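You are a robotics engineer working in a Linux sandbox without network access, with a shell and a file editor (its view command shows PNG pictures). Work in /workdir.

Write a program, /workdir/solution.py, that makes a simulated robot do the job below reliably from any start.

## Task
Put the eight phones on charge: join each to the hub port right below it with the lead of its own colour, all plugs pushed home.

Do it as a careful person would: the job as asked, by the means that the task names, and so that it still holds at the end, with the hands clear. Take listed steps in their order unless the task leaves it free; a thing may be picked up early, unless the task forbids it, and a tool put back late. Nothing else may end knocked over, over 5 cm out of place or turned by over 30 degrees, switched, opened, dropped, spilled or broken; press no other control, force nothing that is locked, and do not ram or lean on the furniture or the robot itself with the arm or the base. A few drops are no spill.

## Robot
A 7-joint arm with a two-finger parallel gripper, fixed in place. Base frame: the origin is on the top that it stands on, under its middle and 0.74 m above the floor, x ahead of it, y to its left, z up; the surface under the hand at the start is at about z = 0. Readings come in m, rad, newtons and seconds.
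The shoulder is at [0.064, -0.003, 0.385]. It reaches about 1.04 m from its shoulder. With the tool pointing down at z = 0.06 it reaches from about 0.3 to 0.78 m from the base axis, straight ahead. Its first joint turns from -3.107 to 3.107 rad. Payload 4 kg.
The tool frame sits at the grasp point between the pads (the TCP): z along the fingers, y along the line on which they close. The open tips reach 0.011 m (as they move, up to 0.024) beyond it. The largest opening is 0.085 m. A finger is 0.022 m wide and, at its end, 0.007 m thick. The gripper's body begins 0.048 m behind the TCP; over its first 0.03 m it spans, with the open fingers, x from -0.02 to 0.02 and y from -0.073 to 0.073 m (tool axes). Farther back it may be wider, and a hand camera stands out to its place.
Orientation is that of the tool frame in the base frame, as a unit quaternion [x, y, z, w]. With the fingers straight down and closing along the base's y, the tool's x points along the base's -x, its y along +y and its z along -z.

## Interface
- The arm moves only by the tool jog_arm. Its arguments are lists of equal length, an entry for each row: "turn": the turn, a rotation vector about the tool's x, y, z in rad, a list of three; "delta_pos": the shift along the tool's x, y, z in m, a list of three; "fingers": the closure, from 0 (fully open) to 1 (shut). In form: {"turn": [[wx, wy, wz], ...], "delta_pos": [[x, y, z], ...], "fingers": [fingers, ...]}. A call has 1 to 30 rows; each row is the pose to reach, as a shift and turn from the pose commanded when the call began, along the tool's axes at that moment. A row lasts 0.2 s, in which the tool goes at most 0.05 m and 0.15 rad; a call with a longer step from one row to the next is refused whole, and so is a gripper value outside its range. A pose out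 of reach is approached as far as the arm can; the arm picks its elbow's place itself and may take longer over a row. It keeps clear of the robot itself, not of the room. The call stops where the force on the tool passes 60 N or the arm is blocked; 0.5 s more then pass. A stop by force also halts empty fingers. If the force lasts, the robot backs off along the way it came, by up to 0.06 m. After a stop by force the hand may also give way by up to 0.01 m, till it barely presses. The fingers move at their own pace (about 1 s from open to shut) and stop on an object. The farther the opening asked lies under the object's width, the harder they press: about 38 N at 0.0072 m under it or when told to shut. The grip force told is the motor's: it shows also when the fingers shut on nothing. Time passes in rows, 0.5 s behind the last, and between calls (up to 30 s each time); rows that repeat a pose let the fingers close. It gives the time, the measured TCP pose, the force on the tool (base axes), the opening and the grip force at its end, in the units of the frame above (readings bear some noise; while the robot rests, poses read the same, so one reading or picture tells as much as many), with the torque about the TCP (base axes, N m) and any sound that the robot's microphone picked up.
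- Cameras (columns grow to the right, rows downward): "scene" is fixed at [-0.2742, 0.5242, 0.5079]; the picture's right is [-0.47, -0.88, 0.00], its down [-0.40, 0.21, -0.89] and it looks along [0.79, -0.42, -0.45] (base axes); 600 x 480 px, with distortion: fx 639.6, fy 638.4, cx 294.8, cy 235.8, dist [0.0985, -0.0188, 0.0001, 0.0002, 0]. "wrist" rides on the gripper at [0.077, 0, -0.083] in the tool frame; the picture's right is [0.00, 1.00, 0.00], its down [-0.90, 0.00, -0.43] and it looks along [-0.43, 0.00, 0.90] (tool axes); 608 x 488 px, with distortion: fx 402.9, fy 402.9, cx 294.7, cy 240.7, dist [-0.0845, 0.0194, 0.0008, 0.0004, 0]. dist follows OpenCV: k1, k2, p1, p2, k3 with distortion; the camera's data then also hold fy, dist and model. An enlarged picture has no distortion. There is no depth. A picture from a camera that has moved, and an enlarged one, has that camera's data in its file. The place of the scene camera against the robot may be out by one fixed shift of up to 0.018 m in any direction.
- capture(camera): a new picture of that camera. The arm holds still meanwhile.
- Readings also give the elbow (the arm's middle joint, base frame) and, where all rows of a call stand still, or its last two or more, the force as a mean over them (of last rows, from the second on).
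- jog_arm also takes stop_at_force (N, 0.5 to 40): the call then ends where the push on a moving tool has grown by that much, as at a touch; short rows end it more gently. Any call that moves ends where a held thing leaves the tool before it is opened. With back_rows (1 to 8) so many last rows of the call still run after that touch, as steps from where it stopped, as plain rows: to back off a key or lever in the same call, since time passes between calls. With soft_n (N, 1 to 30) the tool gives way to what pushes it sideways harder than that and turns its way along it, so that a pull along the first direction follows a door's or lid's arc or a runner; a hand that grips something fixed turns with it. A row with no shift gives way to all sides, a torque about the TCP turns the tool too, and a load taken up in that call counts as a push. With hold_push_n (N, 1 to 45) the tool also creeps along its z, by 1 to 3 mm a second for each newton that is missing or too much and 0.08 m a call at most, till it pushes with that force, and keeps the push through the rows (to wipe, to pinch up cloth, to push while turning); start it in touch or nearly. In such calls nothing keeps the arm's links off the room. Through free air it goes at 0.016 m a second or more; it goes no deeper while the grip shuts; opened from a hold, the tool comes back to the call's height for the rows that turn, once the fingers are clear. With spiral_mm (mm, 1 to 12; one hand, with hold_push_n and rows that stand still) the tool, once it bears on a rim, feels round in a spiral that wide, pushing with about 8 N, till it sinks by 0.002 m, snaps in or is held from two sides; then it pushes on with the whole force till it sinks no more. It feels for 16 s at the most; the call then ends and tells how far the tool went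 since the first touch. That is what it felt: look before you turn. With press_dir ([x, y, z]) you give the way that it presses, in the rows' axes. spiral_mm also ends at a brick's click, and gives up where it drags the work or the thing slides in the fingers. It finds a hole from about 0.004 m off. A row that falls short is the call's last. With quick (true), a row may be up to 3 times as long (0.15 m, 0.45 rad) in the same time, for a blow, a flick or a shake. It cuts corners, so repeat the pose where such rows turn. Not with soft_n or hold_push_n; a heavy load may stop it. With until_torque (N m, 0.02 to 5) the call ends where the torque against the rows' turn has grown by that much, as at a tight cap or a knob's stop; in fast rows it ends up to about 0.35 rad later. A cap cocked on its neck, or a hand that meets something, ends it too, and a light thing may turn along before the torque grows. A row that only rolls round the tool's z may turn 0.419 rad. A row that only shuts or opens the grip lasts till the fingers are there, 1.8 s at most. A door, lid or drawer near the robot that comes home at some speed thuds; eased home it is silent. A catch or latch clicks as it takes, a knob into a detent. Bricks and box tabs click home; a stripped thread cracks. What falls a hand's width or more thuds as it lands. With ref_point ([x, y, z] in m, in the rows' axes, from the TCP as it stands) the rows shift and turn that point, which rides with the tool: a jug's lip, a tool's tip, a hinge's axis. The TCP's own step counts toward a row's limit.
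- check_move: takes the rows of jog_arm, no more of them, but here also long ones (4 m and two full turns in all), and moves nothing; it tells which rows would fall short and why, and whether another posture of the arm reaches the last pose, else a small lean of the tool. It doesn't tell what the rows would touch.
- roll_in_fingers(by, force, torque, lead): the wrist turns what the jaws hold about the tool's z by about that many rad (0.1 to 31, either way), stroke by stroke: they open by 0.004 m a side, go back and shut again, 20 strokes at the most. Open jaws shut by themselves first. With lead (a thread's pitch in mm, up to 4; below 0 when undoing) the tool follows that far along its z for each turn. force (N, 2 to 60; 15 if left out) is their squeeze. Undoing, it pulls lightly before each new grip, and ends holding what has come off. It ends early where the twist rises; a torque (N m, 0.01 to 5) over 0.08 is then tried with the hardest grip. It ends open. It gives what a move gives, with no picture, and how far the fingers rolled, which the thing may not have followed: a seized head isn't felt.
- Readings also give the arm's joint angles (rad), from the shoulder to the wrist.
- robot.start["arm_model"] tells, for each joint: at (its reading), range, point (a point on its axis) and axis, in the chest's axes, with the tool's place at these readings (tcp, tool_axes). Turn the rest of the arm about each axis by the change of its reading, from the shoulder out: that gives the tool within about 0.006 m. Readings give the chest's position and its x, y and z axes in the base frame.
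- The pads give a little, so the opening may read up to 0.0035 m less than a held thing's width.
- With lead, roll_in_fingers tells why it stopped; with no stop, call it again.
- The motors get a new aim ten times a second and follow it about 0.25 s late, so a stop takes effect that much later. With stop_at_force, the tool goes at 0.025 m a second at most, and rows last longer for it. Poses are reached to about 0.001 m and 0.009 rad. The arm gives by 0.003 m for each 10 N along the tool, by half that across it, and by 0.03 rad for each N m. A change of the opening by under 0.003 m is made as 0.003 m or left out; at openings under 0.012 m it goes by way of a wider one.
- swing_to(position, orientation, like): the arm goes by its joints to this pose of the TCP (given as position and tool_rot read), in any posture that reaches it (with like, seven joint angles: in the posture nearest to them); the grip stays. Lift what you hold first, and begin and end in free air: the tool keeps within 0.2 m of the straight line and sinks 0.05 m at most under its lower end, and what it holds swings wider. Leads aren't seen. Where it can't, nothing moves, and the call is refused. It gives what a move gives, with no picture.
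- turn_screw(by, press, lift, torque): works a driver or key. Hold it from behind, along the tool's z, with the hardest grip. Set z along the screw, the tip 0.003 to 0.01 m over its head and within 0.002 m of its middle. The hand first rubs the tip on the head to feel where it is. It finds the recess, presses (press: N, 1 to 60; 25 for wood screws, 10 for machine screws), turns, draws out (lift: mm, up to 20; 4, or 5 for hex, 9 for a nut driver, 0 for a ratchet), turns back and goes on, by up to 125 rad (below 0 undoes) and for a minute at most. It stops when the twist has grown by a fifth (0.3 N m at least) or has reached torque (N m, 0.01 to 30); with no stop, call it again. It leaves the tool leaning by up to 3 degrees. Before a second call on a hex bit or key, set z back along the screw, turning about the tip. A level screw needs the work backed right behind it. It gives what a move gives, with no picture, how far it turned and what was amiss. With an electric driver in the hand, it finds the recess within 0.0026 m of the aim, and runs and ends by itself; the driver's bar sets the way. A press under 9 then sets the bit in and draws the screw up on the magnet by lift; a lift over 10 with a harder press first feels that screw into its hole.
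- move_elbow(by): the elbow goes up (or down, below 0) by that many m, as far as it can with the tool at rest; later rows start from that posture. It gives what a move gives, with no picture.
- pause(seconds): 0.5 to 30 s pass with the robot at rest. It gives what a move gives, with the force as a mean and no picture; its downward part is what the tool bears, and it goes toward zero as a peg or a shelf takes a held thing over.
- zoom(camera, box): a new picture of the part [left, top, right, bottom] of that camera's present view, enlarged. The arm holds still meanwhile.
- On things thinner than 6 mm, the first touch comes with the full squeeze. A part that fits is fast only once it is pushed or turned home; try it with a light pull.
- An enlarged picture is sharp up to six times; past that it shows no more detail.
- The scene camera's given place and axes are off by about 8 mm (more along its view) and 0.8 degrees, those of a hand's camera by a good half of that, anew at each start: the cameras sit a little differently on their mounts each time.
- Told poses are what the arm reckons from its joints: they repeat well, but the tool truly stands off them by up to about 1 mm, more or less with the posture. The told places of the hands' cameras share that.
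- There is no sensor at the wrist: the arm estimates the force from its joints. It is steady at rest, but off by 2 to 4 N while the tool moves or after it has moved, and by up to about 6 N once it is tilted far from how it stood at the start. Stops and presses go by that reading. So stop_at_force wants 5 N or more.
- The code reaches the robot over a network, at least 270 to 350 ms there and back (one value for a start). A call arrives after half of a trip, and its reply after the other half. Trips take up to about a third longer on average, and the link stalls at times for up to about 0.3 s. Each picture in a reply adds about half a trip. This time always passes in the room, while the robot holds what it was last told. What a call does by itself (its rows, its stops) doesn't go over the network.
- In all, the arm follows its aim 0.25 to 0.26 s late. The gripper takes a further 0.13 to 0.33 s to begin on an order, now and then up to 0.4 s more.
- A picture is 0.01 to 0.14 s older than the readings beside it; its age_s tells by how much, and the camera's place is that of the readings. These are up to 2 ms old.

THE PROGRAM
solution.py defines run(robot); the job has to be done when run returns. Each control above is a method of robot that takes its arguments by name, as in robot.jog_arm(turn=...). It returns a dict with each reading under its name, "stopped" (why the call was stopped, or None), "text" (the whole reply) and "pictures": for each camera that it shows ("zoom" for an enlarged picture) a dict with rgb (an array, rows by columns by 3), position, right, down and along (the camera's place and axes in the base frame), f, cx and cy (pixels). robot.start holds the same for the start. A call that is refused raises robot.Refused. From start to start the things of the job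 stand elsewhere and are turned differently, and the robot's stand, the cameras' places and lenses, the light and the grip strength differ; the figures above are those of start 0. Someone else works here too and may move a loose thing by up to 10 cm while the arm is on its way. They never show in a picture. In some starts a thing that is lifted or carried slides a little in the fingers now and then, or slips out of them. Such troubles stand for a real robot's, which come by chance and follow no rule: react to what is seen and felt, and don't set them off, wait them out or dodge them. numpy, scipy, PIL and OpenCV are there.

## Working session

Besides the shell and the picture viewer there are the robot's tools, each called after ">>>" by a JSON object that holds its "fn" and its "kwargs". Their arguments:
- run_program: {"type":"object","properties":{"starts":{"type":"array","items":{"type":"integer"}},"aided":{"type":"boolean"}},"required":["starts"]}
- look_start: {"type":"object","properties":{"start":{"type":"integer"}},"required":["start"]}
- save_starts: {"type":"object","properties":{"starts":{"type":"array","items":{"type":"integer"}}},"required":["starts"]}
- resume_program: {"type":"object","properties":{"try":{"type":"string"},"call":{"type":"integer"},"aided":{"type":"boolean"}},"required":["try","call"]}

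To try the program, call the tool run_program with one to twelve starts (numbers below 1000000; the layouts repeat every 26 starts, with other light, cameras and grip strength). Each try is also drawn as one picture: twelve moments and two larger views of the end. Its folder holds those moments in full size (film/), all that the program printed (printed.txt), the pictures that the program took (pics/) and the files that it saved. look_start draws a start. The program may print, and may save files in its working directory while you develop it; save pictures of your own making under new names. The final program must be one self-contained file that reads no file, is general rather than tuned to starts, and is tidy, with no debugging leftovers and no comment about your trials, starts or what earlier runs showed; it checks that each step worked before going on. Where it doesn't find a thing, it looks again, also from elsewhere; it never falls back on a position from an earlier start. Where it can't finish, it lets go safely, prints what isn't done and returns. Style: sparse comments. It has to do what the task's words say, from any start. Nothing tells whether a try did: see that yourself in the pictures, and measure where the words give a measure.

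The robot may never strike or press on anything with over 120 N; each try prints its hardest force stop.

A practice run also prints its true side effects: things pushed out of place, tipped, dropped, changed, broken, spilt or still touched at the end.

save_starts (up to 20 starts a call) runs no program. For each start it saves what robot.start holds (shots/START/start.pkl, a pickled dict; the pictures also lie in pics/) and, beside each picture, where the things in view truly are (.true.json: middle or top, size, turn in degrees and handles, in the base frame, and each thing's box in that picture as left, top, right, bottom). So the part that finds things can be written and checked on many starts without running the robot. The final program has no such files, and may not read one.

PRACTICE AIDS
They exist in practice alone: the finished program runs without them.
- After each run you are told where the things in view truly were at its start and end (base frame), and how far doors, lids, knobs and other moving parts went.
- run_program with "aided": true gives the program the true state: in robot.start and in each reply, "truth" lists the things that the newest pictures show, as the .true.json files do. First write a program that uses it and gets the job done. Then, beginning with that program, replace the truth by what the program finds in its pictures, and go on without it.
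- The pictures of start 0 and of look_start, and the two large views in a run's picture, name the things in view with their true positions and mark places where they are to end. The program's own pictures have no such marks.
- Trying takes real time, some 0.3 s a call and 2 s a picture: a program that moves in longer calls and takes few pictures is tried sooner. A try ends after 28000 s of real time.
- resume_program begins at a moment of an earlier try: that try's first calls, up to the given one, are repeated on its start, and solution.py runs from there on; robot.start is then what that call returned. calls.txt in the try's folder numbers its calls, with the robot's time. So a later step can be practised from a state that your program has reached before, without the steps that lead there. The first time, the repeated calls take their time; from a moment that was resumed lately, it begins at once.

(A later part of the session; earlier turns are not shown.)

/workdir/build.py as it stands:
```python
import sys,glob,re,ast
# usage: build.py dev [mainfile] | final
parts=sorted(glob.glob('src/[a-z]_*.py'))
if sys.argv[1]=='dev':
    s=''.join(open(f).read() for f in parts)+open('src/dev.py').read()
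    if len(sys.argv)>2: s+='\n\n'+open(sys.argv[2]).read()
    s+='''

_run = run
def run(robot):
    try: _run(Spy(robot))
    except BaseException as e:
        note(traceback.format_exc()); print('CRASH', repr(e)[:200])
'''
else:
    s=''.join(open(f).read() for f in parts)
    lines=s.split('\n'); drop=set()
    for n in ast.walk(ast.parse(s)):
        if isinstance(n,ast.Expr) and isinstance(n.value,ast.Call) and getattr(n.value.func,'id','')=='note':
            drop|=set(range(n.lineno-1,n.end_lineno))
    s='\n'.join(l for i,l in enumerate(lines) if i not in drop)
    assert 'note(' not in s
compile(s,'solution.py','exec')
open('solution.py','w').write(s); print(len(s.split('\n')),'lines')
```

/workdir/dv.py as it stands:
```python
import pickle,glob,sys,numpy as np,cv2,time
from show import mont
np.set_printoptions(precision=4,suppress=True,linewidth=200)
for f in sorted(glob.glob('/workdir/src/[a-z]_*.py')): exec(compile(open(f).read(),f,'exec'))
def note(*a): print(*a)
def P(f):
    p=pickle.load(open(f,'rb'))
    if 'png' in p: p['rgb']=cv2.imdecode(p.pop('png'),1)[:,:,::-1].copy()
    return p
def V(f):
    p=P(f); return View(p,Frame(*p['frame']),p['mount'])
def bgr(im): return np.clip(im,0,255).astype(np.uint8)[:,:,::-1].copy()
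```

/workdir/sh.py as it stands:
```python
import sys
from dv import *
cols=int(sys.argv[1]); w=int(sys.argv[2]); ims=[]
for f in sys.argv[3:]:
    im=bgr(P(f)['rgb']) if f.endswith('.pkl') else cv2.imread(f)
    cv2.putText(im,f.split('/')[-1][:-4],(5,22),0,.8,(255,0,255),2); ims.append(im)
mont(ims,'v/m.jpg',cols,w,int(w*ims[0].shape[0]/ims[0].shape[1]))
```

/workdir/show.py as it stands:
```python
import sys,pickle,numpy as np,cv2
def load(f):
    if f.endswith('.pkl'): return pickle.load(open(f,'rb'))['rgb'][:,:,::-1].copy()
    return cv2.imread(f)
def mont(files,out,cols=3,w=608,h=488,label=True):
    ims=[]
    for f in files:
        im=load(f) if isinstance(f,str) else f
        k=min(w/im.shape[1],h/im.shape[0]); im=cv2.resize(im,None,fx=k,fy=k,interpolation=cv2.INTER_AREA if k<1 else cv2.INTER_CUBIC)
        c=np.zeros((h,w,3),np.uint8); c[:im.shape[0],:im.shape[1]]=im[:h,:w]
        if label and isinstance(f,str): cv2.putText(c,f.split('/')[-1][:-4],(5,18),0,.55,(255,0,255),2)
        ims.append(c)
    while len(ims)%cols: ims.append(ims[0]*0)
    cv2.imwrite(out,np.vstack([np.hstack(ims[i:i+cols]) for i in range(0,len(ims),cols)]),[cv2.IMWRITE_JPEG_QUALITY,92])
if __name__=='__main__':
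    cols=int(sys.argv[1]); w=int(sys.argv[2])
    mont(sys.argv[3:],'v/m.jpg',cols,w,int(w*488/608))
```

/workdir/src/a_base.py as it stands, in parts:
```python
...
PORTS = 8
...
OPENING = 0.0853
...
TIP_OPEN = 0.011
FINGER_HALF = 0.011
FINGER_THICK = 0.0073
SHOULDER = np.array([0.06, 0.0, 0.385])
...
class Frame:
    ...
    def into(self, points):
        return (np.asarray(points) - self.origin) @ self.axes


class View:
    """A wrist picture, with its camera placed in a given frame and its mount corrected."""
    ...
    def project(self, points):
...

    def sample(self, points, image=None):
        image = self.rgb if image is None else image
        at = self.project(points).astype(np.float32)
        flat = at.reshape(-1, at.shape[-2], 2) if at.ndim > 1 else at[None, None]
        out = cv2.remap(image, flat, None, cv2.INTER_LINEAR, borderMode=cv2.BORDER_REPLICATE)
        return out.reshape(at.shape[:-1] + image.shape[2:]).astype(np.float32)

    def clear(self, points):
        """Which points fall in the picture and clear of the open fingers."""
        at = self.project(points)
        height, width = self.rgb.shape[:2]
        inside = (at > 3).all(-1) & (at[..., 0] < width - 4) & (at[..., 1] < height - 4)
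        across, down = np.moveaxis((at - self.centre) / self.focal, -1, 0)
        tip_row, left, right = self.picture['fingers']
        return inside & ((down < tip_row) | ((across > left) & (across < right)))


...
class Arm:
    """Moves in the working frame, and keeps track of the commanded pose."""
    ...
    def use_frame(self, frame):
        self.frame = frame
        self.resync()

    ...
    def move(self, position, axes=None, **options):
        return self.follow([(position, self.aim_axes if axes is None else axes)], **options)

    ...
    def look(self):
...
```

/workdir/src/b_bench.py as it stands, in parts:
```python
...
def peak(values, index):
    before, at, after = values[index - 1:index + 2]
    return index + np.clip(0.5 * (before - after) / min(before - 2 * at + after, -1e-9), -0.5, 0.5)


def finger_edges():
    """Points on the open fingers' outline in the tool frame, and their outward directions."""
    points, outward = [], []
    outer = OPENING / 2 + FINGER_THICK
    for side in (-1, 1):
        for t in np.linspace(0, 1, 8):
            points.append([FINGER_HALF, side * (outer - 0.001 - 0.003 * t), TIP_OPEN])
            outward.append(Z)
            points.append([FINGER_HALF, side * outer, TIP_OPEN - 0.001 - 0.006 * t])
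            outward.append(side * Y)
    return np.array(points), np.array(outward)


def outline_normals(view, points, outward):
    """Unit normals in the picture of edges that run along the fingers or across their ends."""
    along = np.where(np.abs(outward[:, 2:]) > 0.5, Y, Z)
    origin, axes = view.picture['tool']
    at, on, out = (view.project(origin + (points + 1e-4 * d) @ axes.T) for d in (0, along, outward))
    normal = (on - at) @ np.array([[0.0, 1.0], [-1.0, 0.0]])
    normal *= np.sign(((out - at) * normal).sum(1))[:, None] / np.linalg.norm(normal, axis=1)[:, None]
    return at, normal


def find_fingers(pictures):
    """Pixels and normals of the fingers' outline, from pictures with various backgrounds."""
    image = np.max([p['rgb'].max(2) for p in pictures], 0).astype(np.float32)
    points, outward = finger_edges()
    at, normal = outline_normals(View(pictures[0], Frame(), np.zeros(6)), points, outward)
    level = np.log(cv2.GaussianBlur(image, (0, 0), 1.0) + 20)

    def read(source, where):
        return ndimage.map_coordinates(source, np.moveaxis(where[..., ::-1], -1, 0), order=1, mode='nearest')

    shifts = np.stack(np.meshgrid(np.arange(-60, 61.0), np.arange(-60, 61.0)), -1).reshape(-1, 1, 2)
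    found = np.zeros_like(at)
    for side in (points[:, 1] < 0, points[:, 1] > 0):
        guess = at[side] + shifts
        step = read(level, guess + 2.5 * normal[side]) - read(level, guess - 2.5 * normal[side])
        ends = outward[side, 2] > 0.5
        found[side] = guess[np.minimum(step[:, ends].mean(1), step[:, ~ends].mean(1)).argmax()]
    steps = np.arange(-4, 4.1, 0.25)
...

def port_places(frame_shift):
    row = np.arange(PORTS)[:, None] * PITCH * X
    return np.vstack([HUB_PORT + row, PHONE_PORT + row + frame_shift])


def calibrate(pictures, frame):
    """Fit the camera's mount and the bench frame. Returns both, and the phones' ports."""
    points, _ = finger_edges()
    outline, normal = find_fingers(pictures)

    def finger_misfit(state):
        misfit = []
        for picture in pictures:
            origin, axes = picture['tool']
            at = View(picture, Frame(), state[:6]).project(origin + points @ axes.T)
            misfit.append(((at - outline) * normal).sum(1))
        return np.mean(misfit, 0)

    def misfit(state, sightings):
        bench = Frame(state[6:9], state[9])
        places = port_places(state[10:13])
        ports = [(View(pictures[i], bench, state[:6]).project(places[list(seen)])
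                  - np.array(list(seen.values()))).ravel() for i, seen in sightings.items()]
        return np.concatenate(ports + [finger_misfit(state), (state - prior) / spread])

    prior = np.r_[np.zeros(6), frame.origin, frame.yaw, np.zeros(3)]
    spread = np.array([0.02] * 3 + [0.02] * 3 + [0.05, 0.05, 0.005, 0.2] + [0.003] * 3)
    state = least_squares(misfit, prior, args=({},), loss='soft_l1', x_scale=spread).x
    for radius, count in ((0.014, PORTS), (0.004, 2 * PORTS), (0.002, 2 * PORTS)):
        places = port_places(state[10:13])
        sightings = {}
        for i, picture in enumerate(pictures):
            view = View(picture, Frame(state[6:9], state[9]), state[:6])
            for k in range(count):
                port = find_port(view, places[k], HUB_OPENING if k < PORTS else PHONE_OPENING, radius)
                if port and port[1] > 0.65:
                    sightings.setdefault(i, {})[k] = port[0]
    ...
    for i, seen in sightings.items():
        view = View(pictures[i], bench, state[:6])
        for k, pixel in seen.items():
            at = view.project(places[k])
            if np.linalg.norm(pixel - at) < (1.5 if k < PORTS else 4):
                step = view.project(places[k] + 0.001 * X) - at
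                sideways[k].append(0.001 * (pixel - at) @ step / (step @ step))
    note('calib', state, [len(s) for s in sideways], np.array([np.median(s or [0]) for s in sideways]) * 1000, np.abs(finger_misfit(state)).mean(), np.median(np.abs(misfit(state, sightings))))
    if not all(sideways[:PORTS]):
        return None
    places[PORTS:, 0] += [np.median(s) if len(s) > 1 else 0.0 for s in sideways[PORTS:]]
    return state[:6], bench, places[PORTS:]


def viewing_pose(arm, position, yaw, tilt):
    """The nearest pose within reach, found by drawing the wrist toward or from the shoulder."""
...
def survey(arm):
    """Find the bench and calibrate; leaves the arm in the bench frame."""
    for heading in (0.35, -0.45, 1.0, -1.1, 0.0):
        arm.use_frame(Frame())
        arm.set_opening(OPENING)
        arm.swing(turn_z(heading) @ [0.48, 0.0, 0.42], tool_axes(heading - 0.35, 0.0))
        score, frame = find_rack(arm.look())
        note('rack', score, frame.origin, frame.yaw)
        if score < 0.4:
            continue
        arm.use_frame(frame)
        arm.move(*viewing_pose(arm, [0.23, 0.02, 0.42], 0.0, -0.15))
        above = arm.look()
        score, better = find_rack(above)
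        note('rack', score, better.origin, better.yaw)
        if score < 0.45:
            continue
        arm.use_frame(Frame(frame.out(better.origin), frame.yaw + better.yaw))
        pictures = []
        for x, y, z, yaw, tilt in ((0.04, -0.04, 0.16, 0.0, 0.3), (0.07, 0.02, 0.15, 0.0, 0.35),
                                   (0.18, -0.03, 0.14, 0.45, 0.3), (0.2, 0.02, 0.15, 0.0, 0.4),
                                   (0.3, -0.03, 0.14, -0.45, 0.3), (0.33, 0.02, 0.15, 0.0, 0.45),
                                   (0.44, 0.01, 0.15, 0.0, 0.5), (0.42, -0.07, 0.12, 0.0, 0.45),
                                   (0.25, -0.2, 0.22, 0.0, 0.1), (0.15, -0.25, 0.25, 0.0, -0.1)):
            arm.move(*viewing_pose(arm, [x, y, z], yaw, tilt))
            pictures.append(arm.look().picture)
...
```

View /workdir/v/m.jpg

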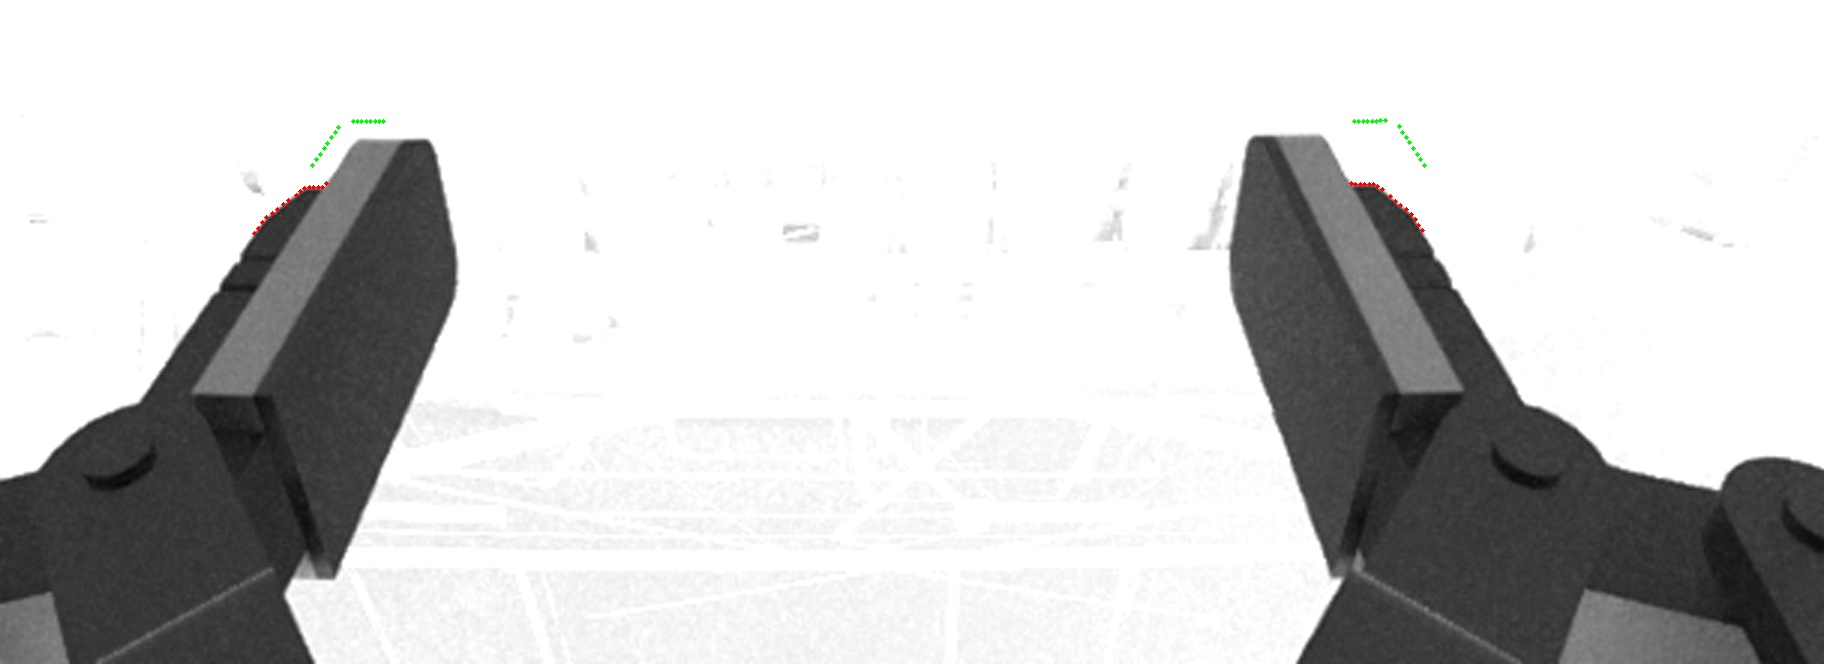

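```bash
cd /workdir; python3 - <<'EOF'
s=open('src/b_bench.py').read()
a=s.index('def finger_edges():'); b=s.index('def port_places')
new='''def finger_edges():
    """Points on the open fingers' outline in the tool frame, with edge and outward directions."""
    inner, outer, side = OPENING / 2, OPENING / 2 + FINGER_THICK, FINGER_HALF
    edges = (([side, inner + 0.0015, TIP_OPEN], Y, 0.004, Z),
             ([side, outer, TIP_OPEN - 0.008], Z, 0.006, Y),
             ([0.005 - side, inner, TIP_OPEN], X, 0.014, -Y),
             ([-side, inner, TIP_OPEN - 0.028], Z, 0.022, -Y))
    return np.array([np.array([start + t * along, along, outward]) * [1, mirror, 1]
                     for mirror in (-1, 1) for start, along, length, outward in edges
                     for t in np.linspace(0, length, 6)]).transpose(1, 0, 2)


def outline(view, points, along, outward):
    """Where points on edges fall in the picture, and the edges' outward unit normals there."""
    at, on, out = (view.project(points + 1e-4 * d) for d in (0, along, outward))
    normal = (on - at) @ np.array([[0.0, 1.0], [-1.0, 0.0]])
    normal *= np.sign(((out - at) * normal).sum(1))[:, None] / np.linalg.norm(normal, axis=1)[:, None]
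    return at, normal


def read(image, pixels):
    flat = pixels.reshape(-1, pixels.shape[-2], 2).astype(np.float32)
    values = cv2.remap(image, flat, None, cv2.INTER_LINEAR, borderMode=cv2.BORDER_REPLICATE)
    return values.reshape(pixels.shape[:-1] + image.shape[2:]).astype(np.float32)


def find_fingers(pictures):
    """Pixels and normals of the fingers' outline, from pictures with various backgrounds."""
    image = np.max([p['rgb'].max(2) for p in pictures], 0).astype(np.float32)
    level = np.log(cv2.GaussianBlur(image, (0, 0), 1.5) + 20)
    slopes = np.pad(np.gradient(level)[::-1], ((0, 0), (120, 120), (120, 120)))
    origin, axes = pictures[0]['tool']
    points, along, outward = finger_edges() @ axes.T

    def match(ahead):
        view = View(pictures[0], Frame(), np.array([0, 0, ahead, 0, 0, 0]))
        at, normal = outline(view, origin + points, along, outward)
        score = sum(np.clip(np.tensordot(n, slopes[:, v:v + 161, u:u + 161], 1), -0.1, 0.1)
                    for (u, v), n in zip(np.round(at).astype(int) + 40, normal))
        row, column = np.unravel_index(score.argmax(), score.shape)
        return score.max(), at + [column - 80, row - 80], normal

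    _, at, normal = max(map(match, np.arange(-0.018, 0.0181, 0.001)), key=lambda m: m[0])
    steps = np.arange(-5, 5.1, 0.25)
    profile = read(image, at[:, None] + steps[:, None] * normal[:, None])
    slope = ndimage.gaussian_filter1d(profile, 3, order=1, mode='nearest')
    offset = [steps[0] + 0.25 * peak(s, 1 + s[1:-1].argmax()) for s in slope]
    return at + np.array(offset)[:, None] * normal, normal


'''
s=s[:a]+new+s[b:]
s=s.replace("    points, _ = finger_edges()\n    outline, normal = find_fingers(pictures)","    points = finger_edges()[0]\n    fingers, normal = find_fingers(pictures)").replace("((at - outline) * normal)","((at - fingers) * normal)")
open('src/b_bench.py','w').write(s)
s=open('src/a_base.py').read()
a=s.index('    def sample(self'); b=s.index('    def clear(self')
s=s[:a]+'''    def sample(self, points, image=None):
        return read(self.rgb if image is None else image, self.project(points))

'''+s[b:]
open('src/a_base.py','w').write(s)
EOF
cat > t2.py <<'EOF'
from dv import *
import dv
c=pickle.load(open('cal0.pkl','rb'))[0]
for S in (0,24,4):
    pics=[P(f'runs/016_start{S}/p{i:03d}.pkl') for i in range(3,13)]
    t=time.time(); out,n=find_fingers(pics); print(time.time()-t)
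    o,a=pics[0]['tool']
    def res(x):
        dv.OPENING,dv.FINGER_THICK,dv.TIP_OPEN,dv.FINGER_HALF=x
        return ((View(pics[0],Frame(),c).project(o+finger_edges()[0]@a.T)-out)*n).sum(1)
    if S==0:
        r=least_squares(res,[.0853,.0073,.011,.011],x_scale=.001,loss='soft_l1'); print(r.x,r.fun.reshape(8,6).mean(1)); res([.0853,.0073,.011,.011])
    f=Frame(*pics[0]['frame']); t=time.time(); calibrate(pics,f); print(time.time()-t)
im=np.max([p['rgb'].max(2) for p in pics],0)
im=cv2.cvtColor(cv2.resize(np.clip(im*1.5,0,255).astype(np.uint8),None,fx=3,fy=3,interpolation=cv2.INTER_CUBIC),cv2.COLOR_GRAY2BGR)
for u in out: cv2.circle(im,tuple(np.round(u*3+1).astype(int)),2,(0,0,255),-1)
cv2.imwrite('v/m.jpg',im[800:,:])
EOF
python3 t2.py
```

```text
0.15917038917541504
[0.0832 0.007  0.008  0.0109] [ 0.1865 -4.7782  2.0366  6.9416 -0.2538  3.0418 -5.7432 -1.8296]
calib [ 0.0038  0.0027 -0.0112  0.047  -0.0001  0.0063  0.2491  0.3574  0.0028 -0.0519 -0.0007  0.0001 -0.    ] [0, 0, 0, 0, 2, 0, 1, 0, 1, 0, 0, 0, 1, 0, 0, 0] [ 0.      0.      0.      0.     -0.055   0.      0.2289  0.     -0.0133  0.      0.      0.     -0.0225  0.      0.      0.    ] 0.8869689796227719 0.2676485226082732
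0.9035933017730713
0.15853095054626465
calib [-0.0012  0.0055  0.0001  0.0613 -0.0025 -0.002   0.246   0.351   0.0014  0.0051 -0.0003  0.0011  0.0027] [0, 0, 0, 0, 0, 0, 1, 0, 1, 1, 1, 0, 0, 1, 0, 0] [ 0.      0.      0.      0.      0.      0.      0.0057  0.     -1.6851 -0.6795  0.0715  0.      0.      0.139   0.      0.    ] 1.0161283839084334 0.25633223240149444
0.8491103649139404
0.15505123138427734
calib [ 0.0046 -0.0028  0.0043 -0.0019  0.0026 -0.0018  0.2472  0.3513 -0.0021  0.0006  0.     -0.0001  0.0001] [2, 3, 5, 5, 6, 5, 4, 2, 2, 2, 3, 2, 3, 4, 4, 2] [ 0.0813  0.0407  0.0545  0.1381  0.0251  0.0007 -0.0521 -0.0121  0.0048  0.0692  0.131  -0.0397  0.0806 -0.081  -0.0732  0.0058] 1.2775474130357756 0.15287448069608445
0.9267702102661133
```

View /workdir/v/m.jpg

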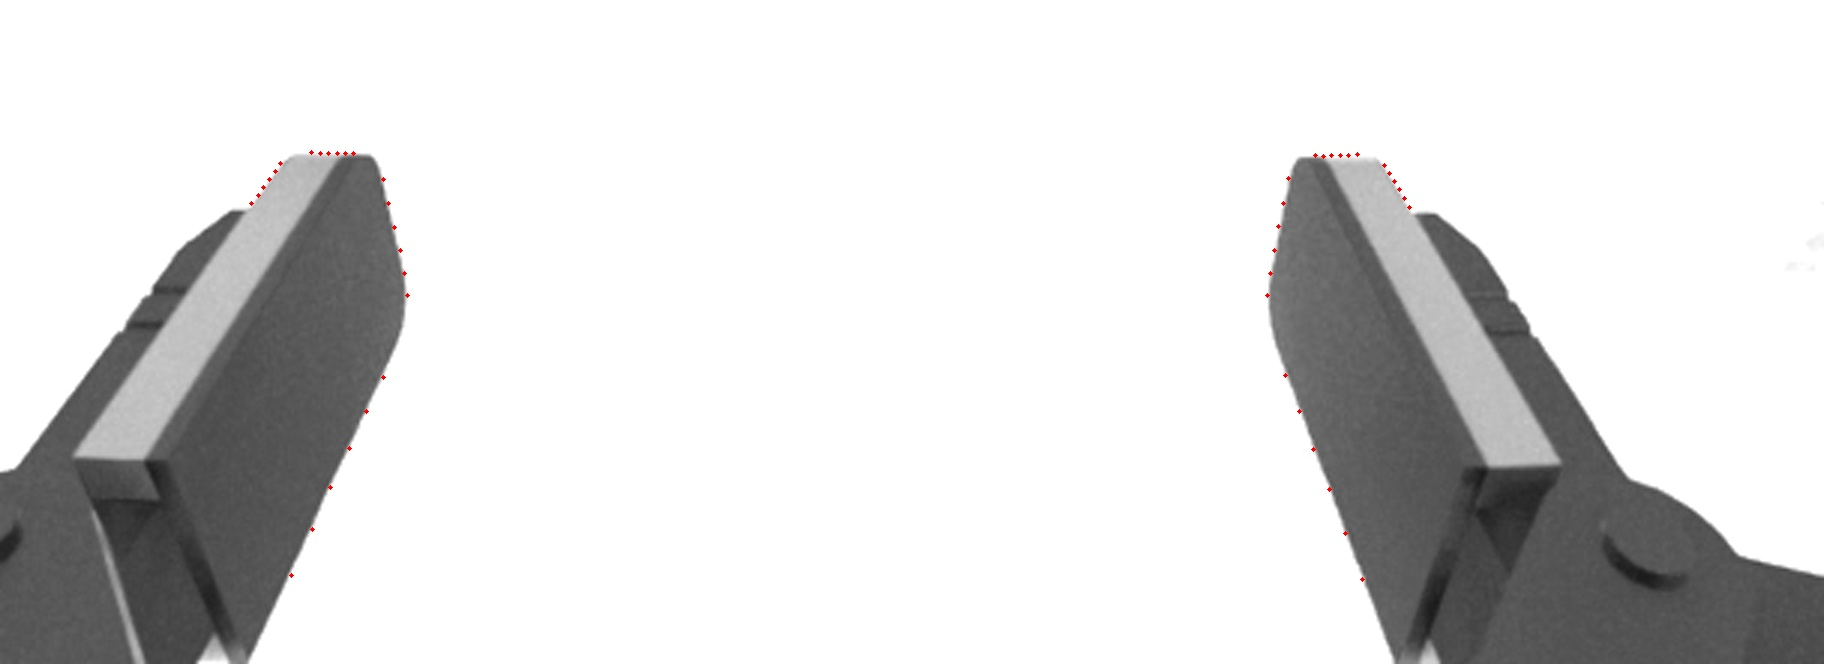

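```bash
cd /workdir; python3 - <<'EOF'
s=open('src/b_bench.py').read()
s=s.replace("""    state = least_squares(misfit, prior, args=({},), loss='soft_l1', x_scale=spread).x
""","""    shift = least_squares(lambda s: finger_misfit(np.r_[s, 0, 0, 0]), np.zeros(3), x_scale=0.01).x
    state = np.r_[shift, prior[3:]]
""")
s=s.replace("    if not all(sideways[:PORTS]):","    note(globals().update(SIGHT=sightings, STATE=state))\n    if not all(sideways[:PORTS]):")
open('src/b_bench.py','w').write(s)
EOF
cat > t2.py <<'EOF'
from dv import *
import dv
data=[]
for S,a in ((0,3),(24,3),(4,3),(10,18),(0,27),(24,27)):
    pics=[P(f'runs/016_start{S}/p{i:03d}.pkl') for i in range(a,a+10)]
    calibrate(pics,Frame(*pics[0]['frame'])); data.append((pics,dv.SIGHT,dv.STATE,find_fingers(pics)))
def res(x,zp,parts=False):
    dv.OPENING,dv.FINGER_THICK,dv.TIP_OPEN,dv.FINGER_HALF=x[:4]
    pts=finger_edges()[0]; R=[];F=[]
    for j,(pics,si,_,(out,n)) in enumerate(data):
        s=x[4+10*j:14+10*j]; b=Frame(s[6:9],s[9]); pl=port_places(np.zeros(3))
        R+=[(View(pics[i],b,s[:6]).project(pl[list(seen)])-np.array(list(seen.values()))).ravel() for i,seen in si.items()]
        f=np.mean([((View(p,Frame(),s[:6]).project(p['tool'][0]+pts@p['tool'][1].T)-out)*n).sum(1) for p in pics[::3]],0)
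        F.append(f); R+=[f*0.3,[s[8]/zp]]
    return np.array(F) if parts else np.concatenate(R)
x=np.r_[.0853,.0073,.011,.011,np.concatenate([d[2][:10] for d in data])]
for zp in (1,0.0001):
    r=least_squares(res,x,args=(zp,),x_scale=.001,loss='soft_l1',f_scale=.5); x=r.x
    print(x[:4],r.cost); print(x[4:].reshape(-1,10)); print(res(x,zp,True).mean(0).reshape(8,6))
EOF
python3 t2.py | cut -c1-200
```

```text
calib [ 0.0036 -0.0033 -0.0098 -0.0016  0.0015  0.0054  0.2475  0.3512 -0.0019 -0.0013  0.     -0.0001  0.    ] [2, 5, 5, 5, 6, 5, 4, 2, 2, 3, 3, 5, 3, 5, 4, 2] [ 0.1088  0.0971  0.0961  0.0249 -0.117
None
calib [-0.0015 -0.0016  0.0018 -0.0037 -0.0008 -0.0032  0.2472  0.3507 -0.0017  0.0024  0.0001 -0.      0.0001] [2, 4, 5, 5, 6, 4, 4, 2, 2, 3, 3, 3, 3, 4, 3, 2] [ 0.1628  0.1158  0.1425 -0.4148 -0.107
None
calib [ 0.0046 -0.0028  0.0043 -0.0019  0.0026 -0.0018  0.2472  0.3513 -0.0021  0.0006  0.     -0.0001  0.0001] [2, 3, 5, 5, 6, 5, 4, 2, 2, 2, 3, 2, 3, 4, 4, 2] [ 0.0815  0.0405  0.0545  0.1382  0.025
None
calib [ 0.0021 -0.0004  0.001  -0.0012  0.0012 -0.0026  0.3875  0.038  -0.0004 -0.7856 -0.0001 -0.0001  0.0001] [2, 4, 5, 6, 6, 4, 4, 2, 2, 3, 3, 3, 3, 3, 4, 2] [ 0.0308  0.04    0.0477  0.0755 -0.028
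None
calib [ 0.0038 -0.0034 -0.0093 -0.0018  0.0009  0.0049  0.2474  0.3513 -0.0024 -0.0008 -0.     -0.0001  0.0001] [2, 5, 5, 7, 6, 5, 4, 2, 2, 3, 3, 5, 3, 5, 4, 2] [-0.0166  0.0447 -0.0344 -0.0864  0.011
None
calib [-0.0017 -0.0015  0.0018 -0.0047 -0.0006 -0.0037  0.2474  0.3509 -0.0015  0.003   0.0001 -0.0001  0.0002] [2, 4, 5, 5, 5, 4, 3, 2, 2, 2, 3, 2, 3, 4, 4, 2] [-0.0571 -0.1143 -0.0016 -0.017  -0.015
None
[0.083  0.008  0.0071 0.0095] 31.931505751689812
[[ 0.0034  0.0001 -0.0118  0.0007  0.0014  0.0057  0.2476  0.3518  0.0016 -0.0025]
 [-0.0015  0.0017  0.0002 -0.0019 -0.001  -0.0031  0.2473  0.3517  0.0018  0.0012]
 [ 0.0043  0.0007  0.0023  0.      0.0025 -0.0014  0.2475  0.3521  0.0016 -0.0007]
 [ 0.0021  0.0023  0.0001  0.0004  0.0017 -0.002   0.388   0.0387  0.0021 -0.7861]
 [ 0.0039 -0.0001 -0.0114  0.0006  0.0006  0.0052  0.2472  0.3517  0.0012 -0.0018]
 [-0.0016  0.0016  0.0002 -0.0032 -0.0007 -0.0035  0.2473  0.3518  0.0018  0.0017]]
[[ 0.0127  0.2812  0.1522  0.0366  0.0887  0.059 ]
 [ 0.0102  0.0718  0.0443  0.0464  0.078   0.0732]
 [ 0.3896 -0.3866 -0.4778 -0.4797 -0.4039 -0.4422]
 [-0.377  -0.2212 -0.0363 -0.1983 -0.08   -0.0487]
 [-0.1757 -0.0363 -0.0134 -0.1194 -0.0975 -0.0644]
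 [-0.1697 -0.021  -0.0486 -0.1011 -0.0111 -0.074 ]
 [ 0.8653  0.2188  0.2303  0.1522  0.1859  0.2763]
 [ 0.1053  0.0373  0.0345  0.2231  0.3037  0.2893]]
[0.0838 0.0081 0.0096 0.0096] 34.65482828531711
[[ 0.0035 -0.0014 -0.0108 -0.0004  0.0014  0.0055  0.2476  0.3516 -0.     -0.0019]
 [-0.0015  0.0002  0.0013 -0.0029 -0.001  -0.0034  0.2473  0.3516  0.      0.0018]
 [ 0.0044 -0.0007  0.0033 -0.0011  0.0026 -0.0016  0.2474  0.352  -0.     -0.0001]
 [ 0.0021  0.0007  0.0015 -0.0004  0.0014 -0.0026  0.3881  0.0386  0.     -0.7853]
 [ 0.004  -0.0014 -0.0107 -0.0006  0.0008  0.0052  0.2471  0.3515 -0.     -0.0014]
 [-0.0016  0.0002  0.0014 -0.0043 -0.0009 -0.004   0.2474  0.3517  0.      0.0024]]
[[ 0.0702  0.3394  0.2112  0.0963  0.1493  0.1203]
 [ 0.0456  0.1092  0.0838  0.0879  0.1213  0.1185]
 [ 0.4147 -0.3627 -0.4553 -0.4584 -0.3841 -0.4237]
 [-0.4166 -0.2674 -0.0885 -0.2559 -0.1426 -0.1158]
 [-0.21   -0.0715 -0.0494 -0.1562 -0.1351 -0.1029]
 [-0.2156 -0.0642 -0.0891 -0.139  -0.0462 -0.1066]
 [ 0.9092  0.2562  0.2609  0.176   0.2026  0.2858]
 [ 0.1642  0.0873  0.0762  0.2568  0.3297  0.308 ]]
```

```bash
cd /workdir; python3 - <<'EOF'
s=open('src/b_bench.py').read()
s=s.replace("    note(globals().update(SIGHT=sightings, STATE=state))\n","")
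s=s.replace("""    inner, outer, side = OPENING / 2, OPENING / 2 + FINGER_THICK, FINGER_HALF
    edges = (([side, inner + 0.0015, TIP_OPEN], Y, 0.004, Z),
             ([side, outer, TIP_OPEN - 0.008], Z, 0.006, Y),
             ([0.005 - side, inner, TIP_OPEN], X, 0.014, -Y),
             ([-side, inner, TIP_OPEN - 0.028], Z, 0.022, -Y))
""","""    inner, outer, side, tip = 0.0419, 0.05, 0.0096, 0.0096
    edges = (([side, inner + 0.002, tip], Y, 0.004, Z),
             ([side, outer, tip - 0.008], Z, 0.006, Y),
             ([0.007 - side, inner, tip], X, 0.011, -Y),
             ([-side, inner, tip - 0.028], Z, 0.022, -Y))
""")
s=s.replace("[0.05, 0.05, 0.005, 0.2]","[0.05, 0.05, 0.001, 0.2]")
s=s.replace("""        if score < 0.4:
            continue
""","""        if score < 0.45 or frame.into(SHOULDER)[1] > 0.05:
            continue
""")
s=s.replace("""        if score < 0.45:
            continue
        arm.use_frame(Frame(frame.out""","""        if score < 0.55:
            continue
        arm.use_frame(Frame(frame.out""")
open('src/b_bench.py','w').write(s)
EOF
cat > m1.py <<'EOF'
def run(robot):
    arm = Arm(robot)
    ports, pictures, above = survey(arm)
    note('bench', arm.frame.origin, arm.frame.yaw, arm.mount_error, arm.reading['clock'])
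    for y, z, tilt in ((-0.12, 0.2, 0.0),(-0.2, 0.2, 0.15), (-0.11, 0.11, 0.1)):
        for x in (0.03, 0.16, 0.29, 0.42):
            arm.move(*viewing_pose(arm, [x, y, z], 0.0, tilt))
            arm.look()
EOF
python3 build.py dev m1.py; rm -rf runs/016*
```

```text
492 lines
```

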